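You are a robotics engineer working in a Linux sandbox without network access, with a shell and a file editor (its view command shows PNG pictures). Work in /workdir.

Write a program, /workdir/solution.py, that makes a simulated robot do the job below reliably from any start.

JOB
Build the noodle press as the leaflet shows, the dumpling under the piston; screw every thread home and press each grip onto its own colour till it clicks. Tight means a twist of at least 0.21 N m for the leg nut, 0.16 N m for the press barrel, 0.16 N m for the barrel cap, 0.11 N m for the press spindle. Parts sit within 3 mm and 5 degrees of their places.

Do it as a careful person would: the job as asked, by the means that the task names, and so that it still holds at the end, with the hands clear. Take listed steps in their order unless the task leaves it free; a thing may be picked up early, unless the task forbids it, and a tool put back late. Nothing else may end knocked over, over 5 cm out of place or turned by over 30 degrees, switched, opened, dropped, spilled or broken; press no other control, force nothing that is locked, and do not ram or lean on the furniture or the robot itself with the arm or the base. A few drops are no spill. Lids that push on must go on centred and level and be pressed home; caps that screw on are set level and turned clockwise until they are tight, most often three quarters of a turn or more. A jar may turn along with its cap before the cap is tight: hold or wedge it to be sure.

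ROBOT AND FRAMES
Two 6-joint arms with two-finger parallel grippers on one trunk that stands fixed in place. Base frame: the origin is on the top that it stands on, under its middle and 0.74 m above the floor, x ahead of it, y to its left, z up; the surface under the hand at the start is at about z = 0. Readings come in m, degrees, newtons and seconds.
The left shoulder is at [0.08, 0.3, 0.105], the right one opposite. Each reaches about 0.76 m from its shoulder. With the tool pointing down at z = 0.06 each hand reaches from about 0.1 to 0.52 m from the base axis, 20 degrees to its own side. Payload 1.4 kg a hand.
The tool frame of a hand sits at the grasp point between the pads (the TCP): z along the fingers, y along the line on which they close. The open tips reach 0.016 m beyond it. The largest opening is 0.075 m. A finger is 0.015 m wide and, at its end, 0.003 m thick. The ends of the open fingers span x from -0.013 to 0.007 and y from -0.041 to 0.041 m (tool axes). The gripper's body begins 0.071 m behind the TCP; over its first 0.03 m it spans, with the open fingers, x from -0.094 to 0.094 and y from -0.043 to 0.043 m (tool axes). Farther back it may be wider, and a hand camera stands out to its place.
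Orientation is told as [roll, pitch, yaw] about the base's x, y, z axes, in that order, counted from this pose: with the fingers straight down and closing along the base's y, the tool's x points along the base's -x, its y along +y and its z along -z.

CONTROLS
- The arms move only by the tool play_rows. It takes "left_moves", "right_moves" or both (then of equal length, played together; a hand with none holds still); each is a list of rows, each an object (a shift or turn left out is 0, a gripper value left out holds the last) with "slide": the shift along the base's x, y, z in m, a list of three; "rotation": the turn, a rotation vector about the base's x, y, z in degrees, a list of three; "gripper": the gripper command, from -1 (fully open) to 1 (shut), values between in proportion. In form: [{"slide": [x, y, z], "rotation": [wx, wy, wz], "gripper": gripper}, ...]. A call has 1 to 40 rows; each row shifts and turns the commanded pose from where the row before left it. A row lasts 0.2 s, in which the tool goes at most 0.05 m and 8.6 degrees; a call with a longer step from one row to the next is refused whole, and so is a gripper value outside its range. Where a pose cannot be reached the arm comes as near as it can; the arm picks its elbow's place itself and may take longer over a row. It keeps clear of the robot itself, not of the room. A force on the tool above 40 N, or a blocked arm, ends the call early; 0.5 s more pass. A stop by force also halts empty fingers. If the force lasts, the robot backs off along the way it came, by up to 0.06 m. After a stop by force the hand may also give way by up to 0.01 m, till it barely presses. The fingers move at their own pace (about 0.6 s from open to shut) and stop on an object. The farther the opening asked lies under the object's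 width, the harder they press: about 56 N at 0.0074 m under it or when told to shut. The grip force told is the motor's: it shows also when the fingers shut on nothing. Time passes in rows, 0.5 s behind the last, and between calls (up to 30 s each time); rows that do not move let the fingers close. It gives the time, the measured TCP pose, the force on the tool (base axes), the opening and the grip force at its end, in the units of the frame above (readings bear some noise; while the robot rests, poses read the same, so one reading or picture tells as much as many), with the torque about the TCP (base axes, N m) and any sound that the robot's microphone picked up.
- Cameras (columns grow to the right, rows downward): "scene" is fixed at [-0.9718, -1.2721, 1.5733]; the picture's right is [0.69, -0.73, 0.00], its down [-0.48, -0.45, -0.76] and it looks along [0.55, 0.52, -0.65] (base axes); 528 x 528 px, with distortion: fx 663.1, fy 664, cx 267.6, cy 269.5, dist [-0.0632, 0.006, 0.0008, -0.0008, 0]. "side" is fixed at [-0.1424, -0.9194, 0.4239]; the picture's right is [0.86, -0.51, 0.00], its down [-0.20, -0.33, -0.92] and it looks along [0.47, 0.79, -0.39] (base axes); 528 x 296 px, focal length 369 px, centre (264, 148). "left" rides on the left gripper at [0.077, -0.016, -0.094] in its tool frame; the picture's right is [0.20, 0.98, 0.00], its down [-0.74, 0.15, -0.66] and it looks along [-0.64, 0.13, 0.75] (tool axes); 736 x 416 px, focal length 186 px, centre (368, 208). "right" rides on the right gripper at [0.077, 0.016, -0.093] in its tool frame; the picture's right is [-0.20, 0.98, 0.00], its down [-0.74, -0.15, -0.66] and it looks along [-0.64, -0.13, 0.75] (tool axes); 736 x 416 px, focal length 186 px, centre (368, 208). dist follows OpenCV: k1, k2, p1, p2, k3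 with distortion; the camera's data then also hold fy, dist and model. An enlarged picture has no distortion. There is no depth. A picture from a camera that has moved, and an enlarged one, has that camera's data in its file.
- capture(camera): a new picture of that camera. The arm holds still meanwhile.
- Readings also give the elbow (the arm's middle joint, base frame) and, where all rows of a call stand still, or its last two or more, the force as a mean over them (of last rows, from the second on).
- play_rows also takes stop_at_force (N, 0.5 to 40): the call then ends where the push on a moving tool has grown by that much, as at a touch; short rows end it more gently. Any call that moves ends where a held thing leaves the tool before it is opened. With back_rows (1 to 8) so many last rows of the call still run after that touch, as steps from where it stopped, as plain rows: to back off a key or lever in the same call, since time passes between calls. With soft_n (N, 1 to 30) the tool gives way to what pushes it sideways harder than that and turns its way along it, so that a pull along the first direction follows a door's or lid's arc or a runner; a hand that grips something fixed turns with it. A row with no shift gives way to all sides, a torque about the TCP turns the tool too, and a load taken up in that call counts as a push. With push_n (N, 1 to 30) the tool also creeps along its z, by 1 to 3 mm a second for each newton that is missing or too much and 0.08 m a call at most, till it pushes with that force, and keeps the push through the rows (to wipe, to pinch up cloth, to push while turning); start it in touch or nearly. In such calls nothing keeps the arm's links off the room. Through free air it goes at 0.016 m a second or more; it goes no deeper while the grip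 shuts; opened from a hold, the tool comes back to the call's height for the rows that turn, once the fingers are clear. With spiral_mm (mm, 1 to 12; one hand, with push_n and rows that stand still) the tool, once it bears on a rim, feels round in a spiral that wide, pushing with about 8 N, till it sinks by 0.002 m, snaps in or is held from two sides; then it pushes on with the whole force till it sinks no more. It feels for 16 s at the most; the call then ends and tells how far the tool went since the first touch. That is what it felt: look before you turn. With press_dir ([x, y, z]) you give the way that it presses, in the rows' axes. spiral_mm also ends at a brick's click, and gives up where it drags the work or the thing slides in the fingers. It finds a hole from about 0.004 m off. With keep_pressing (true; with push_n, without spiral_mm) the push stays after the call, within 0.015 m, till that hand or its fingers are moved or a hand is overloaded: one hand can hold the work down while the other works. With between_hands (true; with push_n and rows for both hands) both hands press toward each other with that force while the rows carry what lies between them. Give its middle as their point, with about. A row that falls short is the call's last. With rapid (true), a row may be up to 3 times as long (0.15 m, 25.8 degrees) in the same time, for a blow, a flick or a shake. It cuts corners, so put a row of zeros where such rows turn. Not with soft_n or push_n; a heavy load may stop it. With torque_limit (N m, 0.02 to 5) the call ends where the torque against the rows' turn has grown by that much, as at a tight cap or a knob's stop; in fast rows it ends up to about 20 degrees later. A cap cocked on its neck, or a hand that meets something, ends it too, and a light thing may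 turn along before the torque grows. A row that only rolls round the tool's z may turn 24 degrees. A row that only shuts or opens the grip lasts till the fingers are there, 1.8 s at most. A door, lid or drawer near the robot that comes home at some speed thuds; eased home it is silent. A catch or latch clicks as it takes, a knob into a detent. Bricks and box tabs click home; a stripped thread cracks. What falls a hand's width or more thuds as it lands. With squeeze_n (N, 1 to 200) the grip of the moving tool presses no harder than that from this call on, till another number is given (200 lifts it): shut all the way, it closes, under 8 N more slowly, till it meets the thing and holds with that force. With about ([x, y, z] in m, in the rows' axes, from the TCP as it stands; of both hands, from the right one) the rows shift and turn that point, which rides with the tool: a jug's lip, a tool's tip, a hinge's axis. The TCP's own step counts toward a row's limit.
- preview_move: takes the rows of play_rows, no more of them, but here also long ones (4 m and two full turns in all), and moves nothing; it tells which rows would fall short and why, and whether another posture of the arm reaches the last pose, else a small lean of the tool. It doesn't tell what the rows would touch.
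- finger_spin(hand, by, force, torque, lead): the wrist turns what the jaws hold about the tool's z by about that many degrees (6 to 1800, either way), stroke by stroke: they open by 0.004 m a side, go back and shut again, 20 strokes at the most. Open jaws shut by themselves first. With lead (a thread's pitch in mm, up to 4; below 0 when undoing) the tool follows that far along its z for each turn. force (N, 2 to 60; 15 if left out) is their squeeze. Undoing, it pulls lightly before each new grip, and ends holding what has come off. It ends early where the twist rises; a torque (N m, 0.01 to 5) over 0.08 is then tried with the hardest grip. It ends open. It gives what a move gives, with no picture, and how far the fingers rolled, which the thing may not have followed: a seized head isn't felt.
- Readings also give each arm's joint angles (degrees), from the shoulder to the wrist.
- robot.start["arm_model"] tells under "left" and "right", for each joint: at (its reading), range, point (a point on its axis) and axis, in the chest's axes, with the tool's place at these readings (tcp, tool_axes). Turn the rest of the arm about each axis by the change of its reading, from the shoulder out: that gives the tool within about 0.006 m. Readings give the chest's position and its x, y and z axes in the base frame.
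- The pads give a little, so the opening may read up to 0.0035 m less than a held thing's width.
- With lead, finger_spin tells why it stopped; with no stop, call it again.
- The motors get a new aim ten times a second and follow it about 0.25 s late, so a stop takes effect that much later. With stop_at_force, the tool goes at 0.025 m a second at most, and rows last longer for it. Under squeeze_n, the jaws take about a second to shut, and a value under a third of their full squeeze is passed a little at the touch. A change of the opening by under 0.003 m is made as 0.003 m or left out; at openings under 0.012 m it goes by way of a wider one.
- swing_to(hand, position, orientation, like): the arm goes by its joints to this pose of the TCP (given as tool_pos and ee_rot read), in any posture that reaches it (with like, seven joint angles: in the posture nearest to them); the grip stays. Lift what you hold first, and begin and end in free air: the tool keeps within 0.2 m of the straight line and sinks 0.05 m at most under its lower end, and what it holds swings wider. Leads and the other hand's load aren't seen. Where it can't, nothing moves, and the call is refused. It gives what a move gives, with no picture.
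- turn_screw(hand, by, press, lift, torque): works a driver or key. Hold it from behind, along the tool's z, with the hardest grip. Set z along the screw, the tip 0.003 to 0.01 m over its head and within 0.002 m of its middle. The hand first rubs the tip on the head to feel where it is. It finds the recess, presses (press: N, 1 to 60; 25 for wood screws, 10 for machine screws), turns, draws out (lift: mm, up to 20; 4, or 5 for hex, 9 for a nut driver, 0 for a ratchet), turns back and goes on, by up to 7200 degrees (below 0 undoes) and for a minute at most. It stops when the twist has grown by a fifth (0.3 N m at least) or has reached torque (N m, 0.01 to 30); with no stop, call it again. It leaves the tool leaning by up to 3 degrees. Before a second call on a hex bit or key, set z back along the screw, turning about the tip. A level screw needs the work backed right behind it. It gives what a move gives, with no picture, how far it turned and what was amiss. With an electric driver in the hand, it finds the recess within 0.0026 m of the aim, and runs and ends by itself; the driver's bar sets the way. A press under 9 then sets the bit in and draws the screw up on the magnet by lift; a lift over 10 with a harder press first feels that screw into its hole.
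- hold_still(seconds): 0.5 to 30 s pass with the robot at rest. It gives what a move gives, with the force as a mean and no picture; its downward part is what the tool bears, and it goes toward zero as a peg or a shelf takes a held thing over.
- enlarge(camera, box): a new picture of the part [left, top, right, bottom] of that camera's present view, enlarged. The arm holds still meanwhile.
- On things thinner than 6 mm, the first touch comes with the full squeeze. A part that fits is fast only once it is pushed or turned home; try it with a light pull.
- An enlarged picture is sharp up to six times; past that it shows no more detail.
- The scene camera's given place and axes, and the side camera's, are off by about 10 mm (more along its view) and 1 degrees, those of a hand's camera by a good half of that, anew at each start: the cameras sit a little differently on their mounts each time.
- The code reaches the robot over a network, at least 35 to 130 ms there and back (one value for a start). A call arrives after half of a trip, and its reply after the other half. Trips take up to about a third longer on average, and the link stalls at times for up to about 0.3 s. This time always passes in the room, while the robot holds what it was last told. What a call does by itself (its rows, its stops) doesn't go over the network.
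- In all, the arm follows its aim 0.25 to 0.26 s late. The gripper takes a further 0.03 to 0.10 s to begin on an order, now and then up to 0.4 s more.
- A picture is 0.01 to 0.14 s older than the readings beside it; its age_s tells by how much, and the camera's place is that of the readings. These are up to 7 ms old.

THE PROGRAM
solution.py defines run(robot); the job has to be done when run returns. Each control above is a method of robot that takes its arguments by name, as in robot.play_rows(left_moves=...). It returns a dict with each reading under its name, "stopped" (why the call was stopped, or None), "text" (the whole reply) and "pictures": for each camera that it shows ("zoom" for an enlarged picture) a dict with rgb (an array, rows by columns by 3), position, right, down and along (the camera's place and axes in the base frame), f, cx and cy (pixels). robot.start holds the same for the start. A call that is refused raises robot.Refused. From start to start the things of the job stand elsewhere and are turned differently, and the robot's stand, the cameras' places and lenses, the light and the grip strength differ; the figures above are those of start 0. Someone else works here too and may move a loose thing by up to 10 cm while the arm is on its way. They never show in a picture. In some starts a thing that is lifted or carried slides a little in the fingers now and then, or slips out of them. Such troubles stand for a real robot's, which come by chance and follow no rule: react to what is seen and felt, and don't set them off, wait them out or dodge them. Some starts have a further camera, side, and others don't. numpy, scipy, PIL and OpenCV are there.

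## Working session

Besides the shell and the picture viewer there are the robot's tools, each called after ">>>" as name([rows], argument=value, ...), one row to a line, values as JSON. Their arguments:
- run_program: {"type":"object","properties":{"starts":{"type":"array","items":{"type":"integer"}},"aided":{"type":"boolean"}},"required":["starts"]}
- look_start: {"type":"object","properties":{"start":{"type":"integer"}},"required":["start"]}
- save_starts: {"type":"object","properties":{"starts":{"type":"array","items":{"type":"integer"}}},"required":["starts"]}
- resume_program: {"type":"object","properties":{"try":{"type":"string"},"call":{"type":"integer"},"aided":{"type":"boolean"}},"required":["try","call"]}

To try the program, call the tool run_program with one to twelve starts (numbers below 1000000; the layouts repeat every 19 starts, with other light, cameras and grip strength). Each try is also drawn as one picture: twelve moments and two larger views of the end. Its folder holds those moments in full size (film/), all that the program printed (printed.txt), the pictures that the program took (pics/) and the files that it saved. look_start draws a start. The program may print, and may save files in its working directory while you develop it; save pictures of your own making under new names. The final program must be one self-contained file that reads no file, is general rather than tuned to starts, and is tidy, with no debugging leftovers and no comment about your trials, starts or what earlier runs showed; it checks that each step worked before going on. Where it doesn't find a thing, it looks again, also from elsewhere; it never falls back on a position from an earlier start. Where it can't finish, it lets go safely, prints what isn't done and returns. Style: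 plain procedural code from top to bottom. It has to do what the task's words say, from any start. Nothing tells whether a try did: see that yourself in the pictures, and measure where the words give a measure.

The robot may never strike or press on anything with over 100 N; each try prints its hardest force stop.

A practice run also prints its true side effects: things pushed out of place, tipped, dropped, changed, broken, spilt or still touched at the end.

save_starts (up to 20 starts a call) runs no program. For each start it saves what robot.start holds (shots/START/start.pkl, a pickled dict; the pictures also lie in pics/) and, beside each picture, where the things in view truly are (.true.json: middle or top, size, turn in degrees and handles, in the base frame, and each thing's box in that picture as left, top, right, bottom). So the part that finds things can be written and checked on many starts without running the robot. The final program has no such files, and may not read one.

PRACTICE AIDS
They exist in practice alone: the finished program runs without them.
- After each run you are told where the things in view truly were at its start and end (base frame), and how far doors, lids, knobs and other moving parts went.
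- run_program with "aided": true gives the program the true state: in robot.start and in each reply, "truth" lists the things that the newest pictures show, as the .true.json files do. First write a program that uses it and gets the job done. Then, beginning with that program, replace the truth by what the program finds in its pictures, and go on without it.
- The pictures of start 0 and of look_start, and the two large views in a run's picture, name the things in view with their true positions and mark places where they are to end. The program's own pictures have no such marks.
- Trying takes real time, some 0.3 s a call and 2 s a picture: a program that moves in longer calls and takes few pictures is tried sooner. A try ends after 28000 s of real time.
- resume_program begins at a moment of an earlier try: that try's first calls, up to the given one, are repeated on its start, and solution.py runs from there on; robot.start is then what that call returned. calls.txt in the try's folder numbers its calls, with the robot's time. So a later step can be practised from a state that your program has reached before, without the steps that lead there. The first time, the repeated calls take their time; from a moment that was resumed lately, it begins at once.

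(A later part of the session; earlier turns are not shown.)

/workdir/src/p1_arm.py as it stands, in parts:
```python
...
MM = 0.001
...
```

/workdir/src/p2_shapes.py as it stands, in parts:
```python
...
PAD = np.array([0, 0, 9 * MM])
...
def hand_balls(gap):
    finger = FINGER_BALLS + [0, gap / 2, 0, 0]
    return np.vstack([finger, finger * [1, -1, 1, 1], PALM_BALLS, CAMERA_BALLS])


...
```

```bash
cd /workdir && cat src/p6_finding.py
```

```text
# ---------------------------------------------------------------- looking and finding

LOOSE_PARTS = ("rack", "plate", "dish", "barrel", "cap", "die", "piston", "dumpling",
               "nut 1", "nut 2", "nut 3", "red grip", "green grip")
TIPS = {  # by how many degrees a part is tipped as it usually rests on the table, and as it may after a fall
    "dish": (0, 180), "leg": (90, 0), "plate": (0, 180), "nut": (0, 90, 180), "die": (0, 90, 180), "barrel": (0, 98, 180),
    "dumpling": (0, 90), "piston": (0, 90, 129), "cap": (0, 180), "spindle": (90, -90),
    "red grip": (90, 0, 180), "green grip": (90, 0, 180)}
FIRST_LOOKS = ((38, 0.24, 0.21, 14, 0), (0, 0.24, 0.21, 14, 0), (60, 0.19, 0.17, 6, 15), (20, 0.33, 0.2, 16, 50))
WIDE = {"f": 186, "centre": np.array([367.5, 207.5]), "size": np.array([736, 416])}
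BOTH_WAYS = np.vstack([np.eye(3), -np.eye(3)])
LEAFLET_PLACES = np.stack(np.meshgrid(np.arange(0.42, 0.66, 0.008), np.arange(-0.5, 0.5, 0.008), 0), axis=-1).reshape(-1, 3)


def photograph(side):
    shot = order("capture", camera=side)["pictures"][side]
    if "table" not in arms[side]:
        arms[side]["table"] = table_colour(side, shot)
    return prepare(side, shot)


def close_up(side, points, margin=1.25):
    """An enlarged picture that holds these world points; None where they are out of view."""
    seen = apply(inverse(where(side + " camera")), points)
    pixels = np.clip(pixels_of(WIDE, seen[seen[:, 2] > 0.02]), -40, WIDE["size"] + 40)
    if not inside(WIDE, pixels).any():
        return None
    low, high = pixels.min(axis=0), pixels.max(axis=0)
    half = WIDE["size"] / 2 * np.clip(margin * ((high - low) / WIDE["size"]).max(), 1 / 6, 0.9)
    centre = np.clip((low + high) / 2, half, WIDE["size"] - half)
    box = [int(value) for value in np.r_[centre - half, centre + half]]
    return prepare(side, order("enlarge", camera=side, box=box)["pictures"]["zoom"])


def corners_of(name):
    return apply(where(name), parts[name]["corners"])


def ground_under(side, f, centre, pixels, height=0.0):
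    """Where the rays through these pixels meet a level plane; far away for those that don't."""
    camera = where(side + " camera")
    rays = np.concatenate([(pixels - centre) / f, np.ones(pixels.shape[:-1] + (1,))], axis=-1) @ camera[:3, :3].T
    return camera[:3, 3] + rays * (camera[2, 3] - height) / np.maximum(-rays[..., 2:], 0.05)


def in_work_area(points):
    return (points[..., 0] > -0.1) & (points[..., 0] < 0.8) & (np.abs(points[..., 1]) < 0.88)


def coarse_pixels(rgb):
    rows, columns = np.mgrid[2:rgb.shape[0]:4, 2:rgb.shape[1]:4]
    return np.dstack([columns, rows])


def table_colour(side, shot):
    pixels = coarse_pixels(shot["rgb"]).reshape(-1, 2)
    ground = ground_under(side, shot["f"], np.array([shot["cx"], shot["cy"]]), pixels)
    colours = hues(shot["rgb"])[pixels[:, 1], pixels[:, 0]]
    colours = colours[(ground[:, 0] > 0.1) & (ground[:, 0] < 0.45) & (np.abs(ground[:, 1]) < 0.45)]
    return np.median(colours[colours[:, 2] > np.percentile(colours[:, 2], 90) - 0.6], axis=0)


def open_view(picture, skip=()):
    """The pixels that show neither the robot nor a known part."""
    side, pixels = picture["side"], coarse_pixels(picture["rgb"])
    ground = ground_under(side, picture["f"], picture["centre"], pixels.reshape(-1, 2), -0.002)
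    eye = where(side + " camera")[:3, 3]
    covered = hidden_by_robot(eye, ground) | hidden_by_parts(eye, ground, skip)
    covered = cv2.resize(covered.reshape(pixels.shape[:2]).astype(np.uint8), picture["size"], interpolation=cv2.INTER_NEAREST)
    return cv2.dilate(covered, np.ones((5, 5))) == 0


def silhouette(model, frame, picture):
    mask = np.zeros(picture["size"][::-1], np.uint8)
    seen = inverse(where(picture["side"] + " camera")) @ frame
    for hull in model["hulls"]:
        pixels = np.clip(pixels_of(picture, apply(seen, hull)), -4000, 4000)
        cv2.fillConvexPoly(mask, cv2.convexHull((pixels * 4).astype(np.int32)), 1, shift=2)
    return mask


def on_table(name, turned_so):
    """The pose in which a part that is turned so touches the table, with its middle over the origin."""
    model = SHAPES[kind_of(name)]
    frame = turned_so @ pose(-model["middle"])
    return raised(-apply(frame, model["corners"])[:, 2].min()) @ frame


def resting_poses(name, fallen):
    """The ways in which a part can lie on the table, each with the angle by which it is tipped."""
    repeats, poses = SHAPES[kind_of(name)]["repeats"], []
    for tip in TIPS.get(kind_of(name), (0,))[:None if fallen else 1]:
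        period = 360 if tip % 180 else 360 / repeats if repeats else 1
        poses += [(tip, spin(2, yaw * DEG) @ on_table(name, spin(0, tip * DEG))) for yaw in np.arange(0, period, 15)]
    return poses


def match_blob(name, picture, blob, view, fallen):
    """For each way that the part can rest: how well its outline can cover a blob of pixels, and at which pose."""
    model, side = SHAPES[kind_of(name)], picture["side"]
    moments = cv2.moments(blob, True)
    middle = np.array([moments["m10"], moments["m01"]]) / moments["m00"]
    best = {}
    for tip, frame in resting_poses(name, fallen):
        height = apply(frame, model["middle"])[2]
        ground = ground_under(side, picture["f"], picture["centre"], middle, height)
        frame, overlap = pose(ground - height * UP) @ frame, 0.0
        for _ in range(3):
            drawn = silhouette(model, frame, picture) & view
            own = cv2.moments(drawn, True)
            if not 0.4 < own["m00"] / moments["m00"] < 3:
                break
            shared = cv2.countNonZero(drawn & blob)
            overlap = shared / (own["m00"] + moments["m00"] - shared)
            if overlap > best.get(tip, [0])[0]:
                best[tip] = overlap, frame, tip
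            own_middle = np.array([own["m10"], own["m01"]]) / own["m00"]
            frame = pose(ground - ground_under(side, picture["f"], picture["centre"], own_middle, height)) @ frame
    return list(best.values())


def blobs_of(picture, colour, view):
    mask = picture["masks"]["warm" if colour == "red" else colour].astype(np.uint8) & view
    mask = cv2.morphologyEx(cv2.morphologyEx(mask, cv2.MORPH_CLOSE, np.ones((3, 3))), cv2.MORPH_OPEN, np.ones((3, 3)))
    for contour in cv2.findContours(mask, cv2.RETR_EXTERNAL, cv2.CHAIN_APPROX_SIMPLE)[0]:
        ground = ground_under(picture["side"], picture["f"], picture["centre"], contour[:, 0].mean(axis=0), 0.015)
        near = length(ground - where(picture["side"] + " camera")[:3, 3]) < 0.6
        if cv2.contourArea(contour) > 25 and near and in_work_area(ground) and ("leaflet" in parts or ground[0] < 0.44):
            blob = cv2.drawContours(np.zeros_like(mask), [contour], 0, 1, -1) & view
            if picture["masks"][colour][blob > 0].mean() > 0.4:
                yield blob


def shows_colour(name, frame, picture):
    """Whether a fair share of what the part would cover at this pose has its colour."""
    masks = picture["masks"]
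    pale = masks["white"] & ~masks["dark"] if name == "dumpling" else ~(masks["warm"] | masks["green"])
    covered = (masks | {"pale": pale})[parts[name]["colour"]][silhouette(parts[name], frame, picture) > 0]
    return covered.sum() > (0.4 if name == "dumpling" else 0.2) * len(covered)


def try_part(name, frame, picture, unevenness=0):
    """Fits a part that is not yet known, starting at a guessed pose, and leaves the belief as it was."""
    before = belief["cover"].copy()
    add_part(name, frame, FIXED)
    sideways = 3 + 40 * parts[name]["radius"] + deviations_of(name, picture["side"] + " camera")[:3].max() / MM
    uneven = np.maximum(unevenness, (1.5, 5) if name == "dumpling" else (0.05, 0.05))
    loosen(name, spread(sideways, *uneven, 7))
    result = best_fit(name, picture, 2)
    fitted, eye = frame @ nudge(result["change"]) if result else frame, where(picture["side"] + " camera")[:3, 3]
    hidden = name != "base" and hidden_by_parts(eye, apply(fitted, [parts[name]["middle"]]), [name])[0]
    if hidden or not shows_colour(name, fitted, picture):
        result = None
    result = result and result | {"name": name, "frame": frame, "loosened": belief["cover"]}
    del parts[name]
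    belief["cover"] = before
    return result


def adopt(results):
    """Takes in the best of the tried parts if it matches well enough."""
    best = max(filter(None, results), key=lambda result: result["match"], default=None)
    if not best or best["match"] < 0.55 or best["extent"] < 250:
        return False
    add_part(best["name"], best["frame"], FIXED)
    belief["cover"] = best["loosened"]
    absorb(*best["update"])
    return True


def spot_parts(picture, wanted, fallen=False):
    """Looks for these parts by colour and outline, and takes in those that a close-up bears out."""
    side = picture["side"]
    for colour in ("dark", "brown", "red", "brass", "green", "pale"):
        missing = [name for name in wanted if name not in parts and SHAPES[kind_of(name)]["colour"] == colour]
        view = open_view(picture).astype(np.uint8) if missing else None
        for blob in blobs_of(picture, colour, view) if missing else ():
            names = {kind_of(name): name for name in missing[::-1] if name not in parts}.values()
            guesses = [(name, *rest) for name in names for rest in match_blob(name, picture, blob, view, fallen) if rest[0] > 0.45]
            if not guesses:
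                continue
            name, _, frame, _ = max(guesses, key=lambda guess: guess[1])
            zoomed = close_up(side, apply(frame, SHAPES[kind_of(name)]["corners"]), 1.5) or picture
            results = []
            for name, _, frame, tip in guesses:
                middle = pose(apply(frame, SHAPES[kind_of(name)]["middle"]))
                for yaw in (0, np.pi) if tip % 180 or name == "rack" else (0,):
                    results.append(try_part(name, middle @ spin(2, yaw) @ inverse(middle) @ frame, zoomed, 6 * fallen))
            adopt(results)


def vote_for_leaflet(picture):
    """The leaflet stands where a sheet of its size is full of lines and has bare surroundings."""
    across, up = np.meshgrid(np.linspace(-0.235, 0.235, 17), np.linspace(-0.07, 1.07, 11))
    on_sheet = ((np.abs(across) < 0.21) & (up > 0) & (up < 1)).ravel()
    sheet = np.dstack([np.where(up > 0, 0.157, 0.3) * up, across, 0.266 * np.maximum(up, 0)]).reshape(-1, 3)
    seen = apply(inverse(where(picture["side"] + " camera")), LEAFLET_PLACES[:, None] + sheet)
    pixels = pixels_of(picture, seen)
    spots = spots_of(picture, pixels)
    busy = picture["distances"].min(axis=0)[spots] < 0.011 * picture["f"] / seen[..., 2]
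    shown = inside(picture, pixels) & open_view(picture)[spots]
    rig["votes"] = rig.get("votes", 0) + (shown * np.where(on_sheet, busy - 0.5, 0.4 - 1.2 * busy)).sum(axis=1)


def place_leaflet():
    if "leaflet" not in parts and np.max(rig.get("votes", 0)) > 100:
        add_part("leaflet", pose(LEAFLET_PLACES[np.argmax(rig["votes"])]), spread(6, 1, 0.5, 1))


def fill_rack(picture):
    """Finds the legs and the spindle in the rack, whichever way round the rack and the spindle's bar stand."""
    if "rack" not in parts or "spindle" in parts or rig.get("rack filled"):
        return
    zoomed = close_up(picture["side"], np.vstack([corners_of("rack"), corners_of("rack") + 0.08 * UP]), 1.1) or picture
    rack = belief["value"]["rack"]
    guesses = [(way, way @ pose([0, RACK_SLOTS[3] * MM, 6 * MM]) @ bar)
               for way in rack @ spin(2, np.array([0, np.pi])) for bar in spin(2, np.array([0, np.pi]))]
    scores = [pin_colours(zoomed, spindle) for _, spindle in guesses]
    if max(scores) > 1.0:
        way, spindle = guesses[np.argmax(scores)]
        believe("rack", way, spread(2, 0.05, 0.05, 1))
        add_part("spindle", inverse(way) @ spindle, spread(1, 0.2, 1, 2), "rack")
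        for number, y in enumerate(RACK_SLOTS[:3], 1):
            add_part(f"leg {number}", pose([0, y * MM, 6 * MM]), spread(1, 0.2, 0.3, 2), "rack")
        rig["rack filled"] = True
        track_all(zoomed, ["rack"])


def pin_colours(picture, spindle):
    """From 0 to 2: how much red and green shows where a spindle at this pose has its red and its green pin."""
    total = 0.0
    for colour, x in PIN_X.items():
        seen = apply(inverse(where(picture["side"] + " camera")) @ spindle, np.array([(x, 0, z) for z in range(62, 78)]) * MM)
        pixels = pixels_of(picture, seen)
        off = cv2.distanceTransform((~picture["masks"][colour]).astype(np.uint8), cv2.DIST_L2, 3)[spots_of(picture, pixels)]
        total += np.mean(inside(picture, pixels) & (off < 4 * MM * picture["f"] / seen[:, 2]))
    return total


def note_mat(picture):
    """Keeps the green places on the table in mind, so as to set nothing down on the mat."""
    pixels = coarse_pixels(picture["rgb"])[picture["masks"]["green"][2::4, 2::4] & open_view(picture)[2::4, 2::4]]
    ground = ground_under(picture["side"], picture["f"], picture["centre"], pixels)
    near = length(ground - where(picture["side"] + " camera")[:3, 3]) < 0.55
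    rig["mat"] = np.unique(np.vstack([rig["mat"], ground[near].round(2)]), axis=0)


def look_round(side, wanted, fallen=False):
    """One wide picture: corrects the belief and looks for what is missing."""
    picture = photograph(side)
    for name, match in track_all(picture).items():
        if match is not None and belief["parent"][name] is None and name not in ("base", "rack", "leaflet"):
            rig["misses"][name] = rig["misses"].get(name, 0) + 1 if match < 0.3 else 0
            if rig["misses"][name] > 1:
                rig["misses"][name] = 0
                lose(name)
    if "leaflet" not in parts:
        vote_for_leaflet(picture)
        place_leaflet()
    spot_parts(picture, wanted, fallen)
    fill_rack(picture)
    note_mat(picture)
    return picture


def posture(side, swing, reach, height, tilt, roll):
    """Joint readings for a tool swung inward, reaching out, tilted outward and rolled inward by so much."""
    inward = -DEG if side == "left" else DEG
    tool = pose(ROOT[side] * [1, 1, 0]) @ spin(2, swing * inward) @ pose([reach, 0, height])
    return joints_for(side, tool @ spin(1, -tilt * DEG) @ spin(2, roll * inward) @ DOWNWARD)


def nearest_arm(point):
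    return "left" if point[1] > 0 else "right"


def park(side):
    """Swings an arm out of the other's way."""
    home = posture(side, -60, 0.22, 0.24, 22, 0)
    return length(arms[side]["joints"] - home) < 6 * DEG or travel(side, home)


def viewpoints(side, target, distances, elevations=(35, 85)):
    """Joint readings, with room around the arm, at which its camera sees the target clear of its fingers."""
    def some(low, high):
        return chance.uniform(low, high, 5000)

    eyes = pose(target) @ spin(2, some(-np.pi, np.pi)) @ spin(1, (90 - some(*elevations)) * DEG) @ raised(some(*distances))
    cameras = eyes @ DOWNWARD @ spin(2, some(-np.pi, np.pi)) @ spin(0, -some(14, 28) * DEG) @ spin(1, some(-20, 20) * DEG)
    joints = joints_for(side, cameras @ inverse(belief["value"][side + " camera"]))
    joints = joints[joint_room(joints) > 4 * DEG][:300]
    return joints[room_at(side, joints) > TRAVEL_ROOM + 0.007]


def glimpse_base(side):
    """Takes the base for the dark blob that fits it best, as a rough first guess."""
    picture = photograph(side)
    view = open_view(picture, rig["done"]).astype(np.uint8)
    guesses = [rest[:2] for blob in blobs_of(picture, "dark", view) if blob.sum() > 1500
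               for rest in match_blob("base", picture, blob, view, False)]
    overlap, frame = max(guesses, key=lambda guess: guess[0], default=(0, None))
    return frame if overlap > 0.6 else None


def find_base():
    """Looks about until it has the base in a close view, and tells which arm saw it."""
    for view in FIRST_LOOKS:
        for side in SIDES:
            park(OTHER[side])
            rough = glimpse_base(side) if travel(side, posture(side, *view)) else None
            if rough is None:
                continue
            side = nearest_arm(rough[:3, 3])
            park(OTHER[side])
            choices = viewpoints(side, rough[:3, 3], (0.24, 0.32), (50, 85))
            if not len(choices) or not travel(side, choices[np.argmin(length(choices[:, 4:]))]):
                continue
            rough = glimpse_base(side)
            if rough is not None:
                picture = close_up(side, apply(rough, SHAPES["base"]["corners"]), 1.3)
                rough = pose(rough[:3, 3]) @ spin(2, heading(rig["last seen"].get("base", rough)))
                if adopt([try_part("base", rough @ spin(2, yaw * DEG), picture) for yaw in range(-54, 60, 12)]):
                    return side
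    raise Trouble("the base was not found")


def calibrate(side):
    """Learns an arm's errors by looking at the base from postures that differ as much as they can."""
    park(OTHER[side])
    choices = np.vstack([viewpoints(side, middle_of("base"), (0.2, 0.42), (30, 85)) for _ in range(2)])
    choices = choices[(np.abs(choices[:, 4]) < 45 * DEG) & (np.abs(choices[:, 5]) < 95 * DEG)]
    seen = []
    for number in range(8):
        if not len(choices):
            break
        if number:
            apart = length(choices[:, None] - np.array(seen)).min(axis=1)
            index = np.argmin(np.abs(apart - 0.3 * number))
        else:
            index = np.argmin(length(choices - arms[side]["joints"]) if "table" in arms[side] else length(choices[:, 4:]))
        seen.append(choices[index])
        if travel(side, choices[index]):
            wide = photograph(side)
            zoomed = close_up(side, corners_of("base"), 1.2) or wide
            for picture in (wide, zoomed):
                if number == 0:
                    doubt_arm(side)
                    doubt("base", spread(40, 0, 0, 4) * (not arms[OTHER[side]].get("calibrated")))
                track("base", picture)
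            vote_for_leaflet(wide)
    arms[side]["calibrated"] = True


def well_seen(side, joints, cells):
    """Which places on the table the camera sees near, steeply and clear of the fingers at these joint readings."""
    cameras = true_chain(side, joints)[..., 6, :, :] @ belief["value"][side + " camera"]
    seen = apply(inverse(cameras), cells)
    pixels = pixels_of(WIDE, seen)
    clear = inside(WIDE, pixels, 25) & (pixels[..., 1] < 165 + 0.5 * np.maximum(np.abs(pixels[..., 0] - 368) - 110, 0))
    return clear * np.clip((cameras[..., 2:3, 3] / length(seen) - 0.45) / 0.25, 0, 1)


def explore(wanted, centre, reach, views, fallen=False):
    """Looks over the table, first within that reach of the centre, till all the wanted parts are found."""
    cells = np.stack(np.meshgrid(np.arange(-0.04, 0.7, 0.04), np.arange(-0.8, 0.82, 0.04), 0), axis=-1).reshape(-1, 3)
    worth = 1 / (1 + (length(cells - centre) / reach) ** 6)
    if "leaflet" in parts:
        worth *= distance_to(parts["leaflet"], apply(inverse(where("leaflet")), cells + 0.01 * UP)) > 0
    side = nearest_arm(centre)
    for _ in range(views):
        if all(name in parts for name in wanted):
            return True
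        crowd = (length(cells[:, None] - cells) < 0.12) @ worth * chance.uniform(0.7, 1, len(cells))
        target = cells[np.argmax(crowd * worth * np.where((cells[:, 1] > 0) == (side == "left"), 2, 1))]
        if abs(target[1]) > 0.06 or chance.random() < 0.3:
            side = nearest_arm(target)
        park(OTHER[side])
        choices = viewpoints(side, target, (0.2, 0.4), (40 if target[0] < 0.6 else 30, 88))
        if len(choices):
            gains = well_seen(side, choices, cells) @ worth / (1 + 0.3 * length(choices - arms[side]["joints"]))
            if travel(side, choices[np.argmax(gains)]):
                look_round(side, [name for name in wanted if fallen or name in LOOSE_PARTS], fallen)
                eye = where(side + " camera")[:3, 3]
                worth *= 1 - 0.8 * well_seen(side, arms[side]["joints"], cells) * ~hidden_by_parts(eye, cells)
        worth[length(cells - target) < 0.06] *= 0.5
    return all(name in parts for name in wanted)


def ledges(centre):
    """The places round the centre, on and close beside the known things, where a fallen part may have come to lie."""
    steps = np.arange(-0.16, 0.16, 0.004)
    points = np.stack(np.meshgrid(steps, steps, np.arange(0, 0.12, 0.002)), axis=-1) + centre * [1, 1, 0]
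    room = np.full(points.shape[:3], 9.0)
    for name, model in parts.items():
        near = length(points - middle_of(name)) < model["radius"] + 0.03
        room[near] = np.minimum(room[near], distance_to(model, apply(inverse(where(name)), points[near])))
    solid_here = room < 1.3 * MM
    solid_here[..., 0] = room[..., :8].min(axis=-1) < 0.03
    covered = np.any([solid_here[..., above:above - 9] for above in range(1, 9)], axis=0)
    return points[:, :, :-9][solid_here[..., :-9] & ~covered]


def strange_edges(picture):
    """The picture without the edges that the robot and the known parts account for."""
    known = (~open_view(picture, parts)).astype(np.uint8)
    for name in [name for name in parts if parts[name]["edges"]]:
        samples, seen = visible_edges(name, picture)[0], inverse(where(picture["side"] + " camera")) @ where(name)
        ends = [pixels_of(picture, apply(seen, samples[:, :3] + share * samples[:, 3:])) for share in (-0.5, 0.5)]
        cv2.polylines(known, list(np.stack(ends, axis=1).round().astype(np.int32)), False, 1, 5)
    return picture | {"distances": edge_maps(picture["edges"] & (known == 0), picture["angle"])}


def likely_rests(name, picture, spots):
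    """The poses at these spots in which the part would account for most of the picture's strange edges."""
    model, camera, strange = SHAPES[kind_of(name)], where(picture["side"] + " camera"), strange_edges(picture)
    off_colour, guesses = colour_distances(picture, name), []
    for _, rest in resting_poses(name, True):
        seen = inverse(camera) @ pose(spots.mean(axis=0)) @ rest
        samples = outline(model, inverse(seen)[:3, 3])[0]
        samples = samples[~behind_part(model, inverse(seen)[:3, 3], samples[:, :3])]
        samples = samples[::1 + len(samples) // 80]
        _, normals, spacing, scale, _ = project_edges(picture, seen, samples)
        pixels = pixels_of(picture, apply(inverse(camera), apply(rest, samples[:, :3]) + spots[:, None]))
        misses = edge_distances(strange, pixels, normals, off_colour) / scale / (1.2 * MM + 0.02 * model["radius"])
        scores = 1 / (1 + misses**2) @ spacing / spacing.sum()
        guesses.append((scores.max(), pose(spots[scores.argmax()]) @ rest))
    return sorted(guesses, key=lambda guess: -guess[0])[:4]


def comb(name, centre, views):
    """Looks for a fallen part by its edges alone, on and between the known things; tells whether it was found."""
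    spots, side = ledges(centre), nearest_arm(centre)
    tiles = np.unique((spots / 0.08).round(), axis=0, return_inverse=True)[1].ravel()
    tiles = [spots[tiles == number] for number in np.unique(tiles)]
    tiles.sort(key=lambda tile: length(tile.mean(axis=0) - centre))
    park(OTHER[side])
    for view in range(views if tiles else 0):
        choices = viewpoints(side, spots.mean(axis=0), (0.18, 0.3), (35, 60) if view % 2 else (60, 88))
        if not len(choices) or not travel(side, choices[np.argmax(well_seen(side, choices, spots[::40]).sum(axis=1))]):
            continue
        look_round(side, [name], True)
        for tile in tiles:
            if name not in parts and well_seen(side, arms[side]["joints"], tile).mean() > 0.2:
                picture = close_up(side, np.vstack([tile + way * SHAPES[kind_of(name)]["radius"] for way in BOTH_WAYS]), 1)
                guesses = likely_rests(name, picture, tile)
                adopt([try_part(name, frame, picture, 9) for score, frame in guesses if score > 0.45])
        if name in parts:
            return True
    return False


def wake(robot):
    """Takes the first readings."""
    rig.update({"robot": robot, "floor": 0.1, "unseen": [], "unrest": 0.0, "done": {}, "mat": np.zeros((0, 3)),
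                "misses": {}, "last seen": {}, "last rest": {}, "base astray": False})
    for side in SIDES:
        doubt_arm(side)
    note_reading(robot.start)
    add_part("pole", pose(-ROOT["left"]), FIXED, "left root")
    for number, side in enumerate(SIDES, 1):
        add_part(f"mount {number}", raised(-ROOT[side][2]), FIXED, side + " root")
        start_afresh(side)


def lift_hands():
    """Takes both hands up above everything that stands on the table."""
    for side in SIDES:
        swing = arms[side]["joints"][0] / DEG * (-1 if side == "left" else 1)
        play(side, joint_line(arms[side]["joints"], posture(side, swing, 0.3, 0.2, 15, 0))[1:])


def take_stock():
    """Calibrates both arms and finds every part."""
    first = nearest_arm(middle_of("base")) if "base" in parts else find_base()
    for side in (first, OTHER[first]):
        if not arms[side].get("calibrated"):
            calibrate(side)
    place_leaflet()
    explore(LOOSE_PARTS, middle_of("base") + [0.05, 0, 0], 0.45, 30)
    for _ in range(3):
        side = fresh_view(nearest_arm(middle_of("rack")), "rack") if "rack" in parts and "spindle" not in parts else None
        if side:
            look_round(side, LOOSE_PARTS)
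    if "spindle" not in parts:
        parts.pop("rack", None)
        raise Trouble("the rack with the legs and the spindle was not found")
    span = np.sort([middle_of(name)[1] for name in parts])[[0, -1]]
    rig["table span"] = np.clip(span, *middle_of("base")[1] + np.array([-0.56, 0.56]))
    rig["floor"] = 0.0
```

```bash
cd /workdir && grep -n "def hand_balls" -B22 -A22 src/p1_arm.py; grep -n '"dumpling"\|"barrel"\|"piston"\|"die"\|"spindle"' -A1 src/p2_shapes.py; PYTHONPATH=dev python - <<'E'
from eng import *
b=hand_balls(0.0)
tip=(b[:,2]+b[:,3]).max()
for d in range(0,70,5):
    z=tip-d*MM
    m=np.abs(b[:,2]-z)<b[:,3]+1*MM
    if m.any():
        bb=b[m]; print(d, 'x',((bb[:,0]-bb[:,3]).min()/MM).round(1),((bb[:,0]+bb[:,3]).max()/MM).round(1),'y',((bb[:,1]+bb[:,3]).max()/MM).round(1))
print(tip,PAD)
E
```

```text
110:    "die": shape("pale", 0, turned([(0, 0), (27, 0), (27, 15), (24.5, 15), (24.5, 3), (0, 3)], (1, 2, 3), (1,))),
111:    "barrel": shape("brass", 0, turned(
112-        [(31.5, 0), (35.6, 0), (35.6, 17.1), (27.5, 19.1), (27.5, 78), (24.7, 78), (24.7, 15), (31.5, 15), (31.5, 0)],
--
114:    "dumpling": shape("pale", 0, turned(
115-        [(0, 0), (15.8, 0), (20.2, 6), (21, 18), (20.2, 30), (15.8, 36), (0, 36)], (1, 2, 3, 4, 5), (1, 2, 3, 4))),
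116:    "piston": shape(
117-        "pale", 0, turned([(0, 0), (24, 0), (24, 10), (8, 10), (8, 29), (7, 30), (0, 30)], (1, 2, 5), (1, 3))),
--
121:    "spindle": shape(
122-        "pale", 1, rounded_block(52, 7.9, 52.1, 60.9, 2), turned([(0, 0), (4.8, 0), (5.8, 1.5), (5.8, 52)], (1,), (2,)),Traceback (most recent call last):
  File "<stdin>", line 1, in <module>
  File "/workdir/dev/eng.py", line 9, in <module>
    import cv2
ModuleNotFoundError: No module named 'cv2'
```

```bash
cd /workdir && grep -n "def hand_balls" -B22 -A16 src/p2_shapes.py; PYTHONPATH=dev:$PYTHONPATH python - <<'E'
from eng import *
b=hand_balls(0.0)
tip=(b[:,2]+b[:,3]).max()
for d in range(0,70,5):
    z=tip-d*MM
    m=np.abs(b[:,2]-z)<b[:,3]+1*MM
    if m.any():
        bb=b[m]; print(d, 'x',((bb[:,0]-bb[:,3]).min()/MM).round(1),((bb[:,0]+bb[:,3]).max()/MM).round(1),'y',((bb[:,1]+bb[:,3]).max()/MM).round(1))
print(tip,PAD)
E
```

```text
140-def finger_balls():
141-    """Balls (x, y, z, radius) that fill the finger on the tool's +y side when the hand is shut."""
142-    balls = []
143-    for z, radius in ((14, 2), (9, 2.3), (3, 3), (-5, 4), (-15, 5.5), (-28, 8), (-44, 11)):
144-        back = z - 21 + 1.3 * radius
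145-        balls += [(x, radius, z, radius) for x in np.linspace(7 - radius, back, 3 + int((7 - back) / (3 * radius)))]
146-    return np.array(balls + [(x, 12, -58, 13) for x in (-4, -30, -56, -82)]) * MM
147-
148-
149-FINGER_BALLS = finger_balls()
150-PALM_BALLS = np.array([(x, y, -75, 16) for x in (-82, -57, -32, -7) for y in (-29, 0, 29)]
151-                      + [(-44, 0, z, 36) for z in (-105, -135, -165)] + [(-78, 0, -98, 20)]) * MM
152-CAMERA_BALLS = np.array([(10, 0, -118, 16), (45, 0, -115, 16), (85, -16, -108, 20), (85, 16, -108, 20)]) * MM
153-FOOT_BALLS = np.array([(4, y, -71, 38) for y in range(-78, 79, 26)]) * MM
154-ARM_BALLS = {
155-    0: np.array([(0, 0, -60, 55), (10, 0, 0, 55)]) * MM,
156-    1: np.array([(0, 0, z, 42) for z in (70, 120, 170, 220, 264)]) * MM,
157-    2: np.array([(20, 0, 50, 42)] + [(x, 0, 60, 36) for x in (70, 115, 160, 205, 245)]) * MM,
158-    3: np.array([(0, 0, -40, 42), (32, 0, -28, 34)] + [(x, 0, -74, 42) for x in (-20, 25, 72)]) * MM,
159-}
160-
161-
162:def hand_balls(gap):
163-    finger = FINGER_BALLS + [0, gap / 2, 0, 0]
164-    return np.vstack([finger, finger * [1, -1, 1, 1], PALM_BALLS, CAMERA_BALLS])
165-
166-
167-def moved_balls(frames, balls):
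168-    centres = apply(frames, balls[:, :3])
169-    return np.concatenate([centres, np.broadcast_to(balls[:, 3:], centres.shape[:-1] + (1,))], axis=-1)
170-
171-
172-def distance_to(model, points):
173-    """From points in a part's frame to its surface."""
174-    nearest = np.full(len(points), 9.0)
175-    for faces in model["solids"]:
176-        nearest = np.minimum(nearest, (points @ faces[:, :3].T + faces[:, 3]).max(axis=1))
177-    for x, y, r0, z0, r1, z1 in model["skins"]:
178-        r, z = np.hypot(points[:, 0] - x, points[:, 1] - y) - r0, points[:, 2] - z0
0 x -6.4 7.0 y 4.0
5 x -11.3 7.0 y 4.6
10 x -17.1 7.0 y 6.0
15 x -17.1 7.0 y 6.0
20 x -24.8 7.0 y 8.0
25 x -34.4 7.0 y 11.0
30 x -34.4 7.0 y 11.0
35 x -46.6 7.0 y 16.0
40 x -46.6 7.0 y 16.0
45 x -46.6 7.0 y 16.0
50 x -61.7 7.0 y 22.0
55 x -61.7 7.0 y 22.0
60 x -61.7 7.0 y 22.0
65 x -95.0 9.0 y 25.0
0.016 [0.    0.    0.009]
```

```bash
cd /workdir && grep -h "ASKEW\|lies true" runs/104_start*/trace.txt | cut -c1-200; cat dev/traced.py
```

```text
[1012 t1424] ASKEW [0.5 2.9] truth [  2.   2. -18.] 0
[1352 t1965] lies true [-1.1  1.5] truth [ -1.  -2. -18.] 0
[1654 t2435] lies true [1.4 0.1] truth [ -1.  -1. -18.] 0
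[1821 t2694] ASKEW [-2.4 -0.6] truth [ -1.  -2. -18.] 0
[2368 t3353] ASKEW [2.6 0.4] truth [ -4.   1. -18.] 0
[789 t1088] ASKEW [-0.9  3.3] truth [  1.   3. -18.] 0
[1001 t1435] ASKEW [-2.6  0. ] truth [ -1.   0. -13.] 63
[1300 t1887] ASKEW [-2.4 -0.2] truth [  2.  -2. -18.] 180
[1499 t2207] lies true [-1.8  1.3] truth [  1.  -2. -18.] 180
[796 t1186] lies true [-0.3  1.2] truth [  1.   1. -18.] 0
[1008 t1530] ASKEW [-0.7 -0.7] truth [ -1.   0. -15.] 94
[1622 t2292] ASKEW [ 2.3 -0.8] truth [ -2.   1. -18.] 180
[1888 t2693] ASKEW [ 1.4 -2.1] truth [  2.   2. -18.] 180
[2102 t3032] ASKEW [-1.3 -3.1] truth [  4.   1. -18.] 180
[2308 t3358] ASKEW [2.3 2.8] truth [ -2.  -3. -18.] 180
[767 t1166] lies true [-1.6  0.5] truth [  0.   2. -18.] 0
[993 t1547] ASKEW [-0.  0.] truth [  0.   0. -13.] 56
[1493 t2206] lies true [1.  0.3] truth [  0.  -1. -18.] 0
[857 t1266] lies true [-0.5 -0.5] truth [ -1.  -1. -18.] 0
[1169 t1772] lies true [ 1.1 -1.4] truth [  2.   1. -18.] 0
[1555 t2378] ASKEW [-1.9  3.1] truth [  0.   4. -18.] 0
[1965 t3017] ASKEW [2.6 2.6] truth [  0.   4. -18.] 0
[2364 t3626] ASKEW [-1.7 -1.8] truth [  1.  -3. -18.] 0
[2723 t4205] lies true [0.6 0.3] truth [  1.   0. -18.] 0
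[749 t1083] lies true [0.4 0. ] truth [  0.   0. -18.] 0
[984 t1441] ASKEW [-0.  0.] truth [  0.  -1. -12.] 126
[1701 t2281] ASKEW [0. 0.] truth [ 134.  172. -116.] 180
from harness import *
import builtins
def near_truth(name):
    if name not in parts: return []
    return [(t[0][:2],t[1],t[2],t[3][0]) for t in truth_of(kind_of(name).split()[0] if 'grip' in name else kind_of(name)) if length(t[0]-middle_of(name))<.035][:1]
def wrap(fn,before=None,after=None):
    f=getattr(eng,fn)
    def g(*a,**k):
        x=before(*a,**k) if before else None
        r=f(*a,**k)
        if after: after(r,x,*a,**k)
        return r
    setattr(eng,fn,g)
def now(): return '[%d t%.0f]'%(H['n'],H['last']['t'])
def F(side): r=H['last']; return 'F%s T%.2f g%.1f'%(np.round(r[side+'_wrist_force']).astype(int),r[side+'_ft_torque'][2],r[side+'_finger_gap']/MM)
def rel(name,holder,seat): return mmdeg(miss_of(name,where(holder)@seat)).round(1)[:5] if name in parts else None
wrap('take',lambda name,plan: print(now(),'take',name,plan['side'],'cost %.2f placing %.2f tilt %.0f'%(plan['cost'],plan['placing'],lean(plan['grasp']@DOWNWARD)/DEG),where(name)[:3,3].round(3)))
wrap('set_down',lambda side,name,frames: print(now(),'set down',name))
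wrap('look_at_fit',lambda side,name,holder,seat: rel(name,holder,seat),lambda r,x,side,name,holder,seat: print('  ',now(),'fit',x,rel(name,holder,seat),F(side),near_truth(name)))
wrap('enter',None,lambda r,x,side,name,holder,seat: print('  ',now(),'entered' if r else 'NOT ENTERED',rel(name,holder,seat),F(side)))
wrap('wind',None,lambda r,x,side,name,angle,pace,*a,**o: print('  ',now(),'wind %.0f/%.0f tilt %.0f z%.1f'%(r[0]/DEG,angle/DEG,lean(where(side)@DOWNWARD)/DEG,where(name)[2,3]/MM),F(side),near_truth(name)))
wrap('height_in_thread',None,lambda r,x,side,name,holder,seat: print('  ',now(),'height %.1f'%(r/MM)))
wrap('find',lambda name,*a: print(now(),'find',name),lambda r,x,name,*a: print(now(),'found',name,where(name)[:3,3].round(3),'lean %.0f'%(lean(where(name))/DEG),near_truth(name)))
def _done(r,x,work,name,holder,height):
    print(now(),'DONE' if r else 'FAILED',name,'REMOVED' if work is eng.remove else '',near_truth(name)); checkpoint(name)
wrap('persist',None,_done)
def do(*names):
    for step in STEPS:
        if step[0] in names: assert eng.persist(eng.install,*step)
_ins=eng.inspect
def _inspect(side,*names,**k):
    r=_ins(side,*names,**k)
    if names[-1]=='dumpling' and len(names)==2 and belief['parent']['dumpling']=='barrel': print('  ',now(),'dumpling match %.2f'%r[1],(belief['value']['dumpling'][:3,3]/MM).round(1))
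    return r
eng.inspect=_inspect
def _askew(r,x,*a):
    t={t['name']:t for t in H['truth']}; d=[v for k,v in t.items() if 'dumpling' in k]; b=[v for k,v in t.items() if k=='press barrel']
    print(now(),'ASKEW' if r else 'lies true',(belief['value']['dumpling'][:2,3]/MM).round(1),'truth',(np.subtract(d[0]['centre'],b[0]['centre'])/MM).round(1) if d and b else None,d[0]['tilt'] if d else None)
wrap('lies_askew',None,_askew)
wrap('lower',None,lambda r,x,side,name,frame: print('  ',now(),'lowered',mmdeg(miss_of(name,frame)).round(1)[:5],F(side),near_truth(name)))
def _stock(r,x):
    compare(H['truth']) if H['truth'] else None; checkpoint('stock')
wrap('take_stock',None,_stock)
_fl=eng.fit_loosely
def _loose(name,picture,dev,*a):
    r=_fl(name,picture,dev,*a)
    if r and abs(dev[0]-.0025)<1e-6: print('  ',now(),'way round',name,'%.2f'%r['match'])
    return r
eng.fit_loosely=_loose
_tk=eng.track
def _track(name,picture):
    v=belief['value'][name]; r=_tk(name,picture)
    if belief['parent'][name] in SIDES:
        d=twist_of(inverse(v)@belief['value'][name])
        if length(d[3:5])>5*DEG or length(d[:3])>4*MM: print('  ',now(),'SLID',name,'%.2f'%r,mmdeg(d).round(1))
    return r
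eng.track=_track
def whole(robot):
    H['last']=robot.start; H['truth']=robot.start.get('truth',[]); H['show']=1
    eng.run(robot)

wrap('look_from_elsewhere',None,lambda r,x,side,name: print('  ',now(),'looked from elsewhere',name,'%.2f'%r,near_truth(name)))

_lr=eng.likely_rests
def _likely(name,picture,spots):
    g=_lr(name,picture,spots)
    st=state(); st['belief']=belief|{'cover':belief['cover'].astype(np.float32)}; st['comb']=(name,spots,H['truth'])
    pickle.dump((st,{'rgb':cv2.imencode('.jpg',picture['rgb'],[cv2.IMWRITE_JPEG_QUALITY,97])[1],'f':picture['f'],'cx':picture['centre'][0]+.5,'cy':picture['centre'][1]+.5},picture['side']),open('c%04d.pkl'%H['n'],'wb'))
    if g[0][0]>.45: print('  ',now(),'comb',['%.2f'%a for a,b in g],g[0][1][:3,3].round(3))
    return g
eng.likely_rests=_likely
def all_truth(name): return [(t[0][:2],t[2],t[3][0]) for t in truth_of(kind_of(name).split()[0] if 'grip' in name else kind_of(name))]
wrap('comb',lambda name,*a: print('  ',now(),'combing; truth',all_truth(name)))
def stress(names,seed=0,sigma=.05):
    rng=np.random.default_rng(seed); left=set(names); _hover=eng.hover
    def hover(side,name,goals,rise,sweep=0.):
        if name in left and rise!=.02:
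            left.discard(name); way=reachable_goals(side,name,goals,rise,sweep)[0]
            for _ in range(20):
                if travel(side,joints_for(side,pose([*rng.normal(size=2)*sigma,rise+rng.uniform(.0,.03)])@tool_for(name,goals[way]))): break
            print(now(),'DROP',name,'at',where(name)[:3,3].round(3),'base',where('base')[:2,3].round(3))
            lose(name); set_gap(side,arms[side]['gap']+.01); raise Trouble('dropped')
        return _hover(side,name,goals,rise,sweep)
    eng.hover=hover

def yaws(): return [t['yaw'] for w in ('press spindle','barrel cap','press barrel','press base') for t in H['truth'] if t['name']==w]
wrap('tighten',lambda side,name,*a: print('  ',now(),'tighten',name,yaws()),lambda r,x,side,name,*a: print('  ',now(),'tightened',r,'twist %.2f'%twist_on(side,name),F(side),yaws()))
wrap('come_to_pinch',None,lambda r,x,name: print('  ',now(),'pinch',name,r[0],yaws(),near_truth(name)))
wrap('wind',None,lambda r,x,side,name,angle,*a,**o: print('  ',now(),'nip %.1f twist %.2f'%(r[0]/DEG,twist_on(side,name)),F(side),yaws()) if name=='spindle' and abs(angle)<4*DEG else 0)

def _print(*a,**k):
    e=sys.exc_info()[1]
    if e is not None and not isinstance(e,Trouble): traceback.print_exc(file=sys.stdout)
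    builtins.print(*a,**k)
eng.print=_print

def stress2(names,seed=0,low=.15,high=.9):
    rng=np.random.default_rng(seed); left=H['left']=set(names); _hover=eng.hover
    def hover(side,name,goals,rise,sweep=0.):
        if name in left and rise!=.02:
            left.discard(name); way=reachable_goals(side,name,goals,rise,sweep)[0]
            corners=next(ways_to(side,joints_for(side,raised(rise)@tool_for(name,goals[way]))))
            path=np.vstack([joint_line(a,b)[1:] for a,b in zip(corners,corners[1:])]); u=rng.uniform(low,high)
            path=path[:max(3,int(u*len(path)))]; rows=rows_through(tell_motors(side,path),.75)
            gap=arms[side]['gap']; rows[-1].update(grip_row(gap+.012)); rows+=[{'slide':[0,0,0]}]*2
            frame=where(name); attach(name,None); lr=rig['last rest'].get(name)
            for k in range(0,len(rows),40): eng.order('play_rows',**{side+'_moves':rows[k:k+40]})
            believe(name,where(side)@inverse(true_chain(side,corners[0])[6])@frame,FIXED); start_afresh(side)
            print(now(),'DROP',name,'u %.2f at'%u,where(name)[:3,3].round(3),'base',where('base')[:2,3].round(3))
            lose(name); rig['last rest'][name]=lr; set_gap(side,0); raise Trouble('dropped')
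        return _hover(side,name,goals,rise,sweep)
    eng.hover=hover
def skip_screwing(*kinds):
    f=eng.screw_home
    eng.screw_home=lambda side,name,holder,seat: eng.withdraw(side) if kind_of(name) in kinds else f(side,name,holder,seat)
wrap('plan_rescue',None,lambda r,x,name: print(now(),'RESCUE',name,r['side'],'%.1f'%r['cost']) or r.update(placing=0))
def go_on():
    f=eng.persist
    eng.persist=lambda w,name,holder,h: f(w,name,holder,h) or kind_of(name) in ('nut','die','dumpling','piston','dish')
def traced_run(robot):
    import contextlib
    with open('trace.txt','w',buffering=1) as f, contextlib.redirect_stdout(f):
        guard(whole)(robot)
    L=open('trace.txt').read().split('\n')
    keep=[l[:130] for l in L if l and not l.startswith((' ','==','[')) and 'dropped' not in l or 'FAILED' in l]
    print('\n'.join(keep[-25:]))
def _hf(side):
    z=[where(side)[2,3]]; f=eng.slide_to
    def s(*a,**k):
        r=f(*a,**k); z.append(where(side)[2,3]); return r
    eng.slide_to=s
    try: r=_holds(side)
    finally: eng.slide_to=f
    print('  ',now(),'pull',r,(np.diff(z)/MM).round(1),F(side),truth_of('press base')); return r
_holds=eng.holds_fast if hasattr(eng,'holds_fast') else None; eng.holds_fast=_hf
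```

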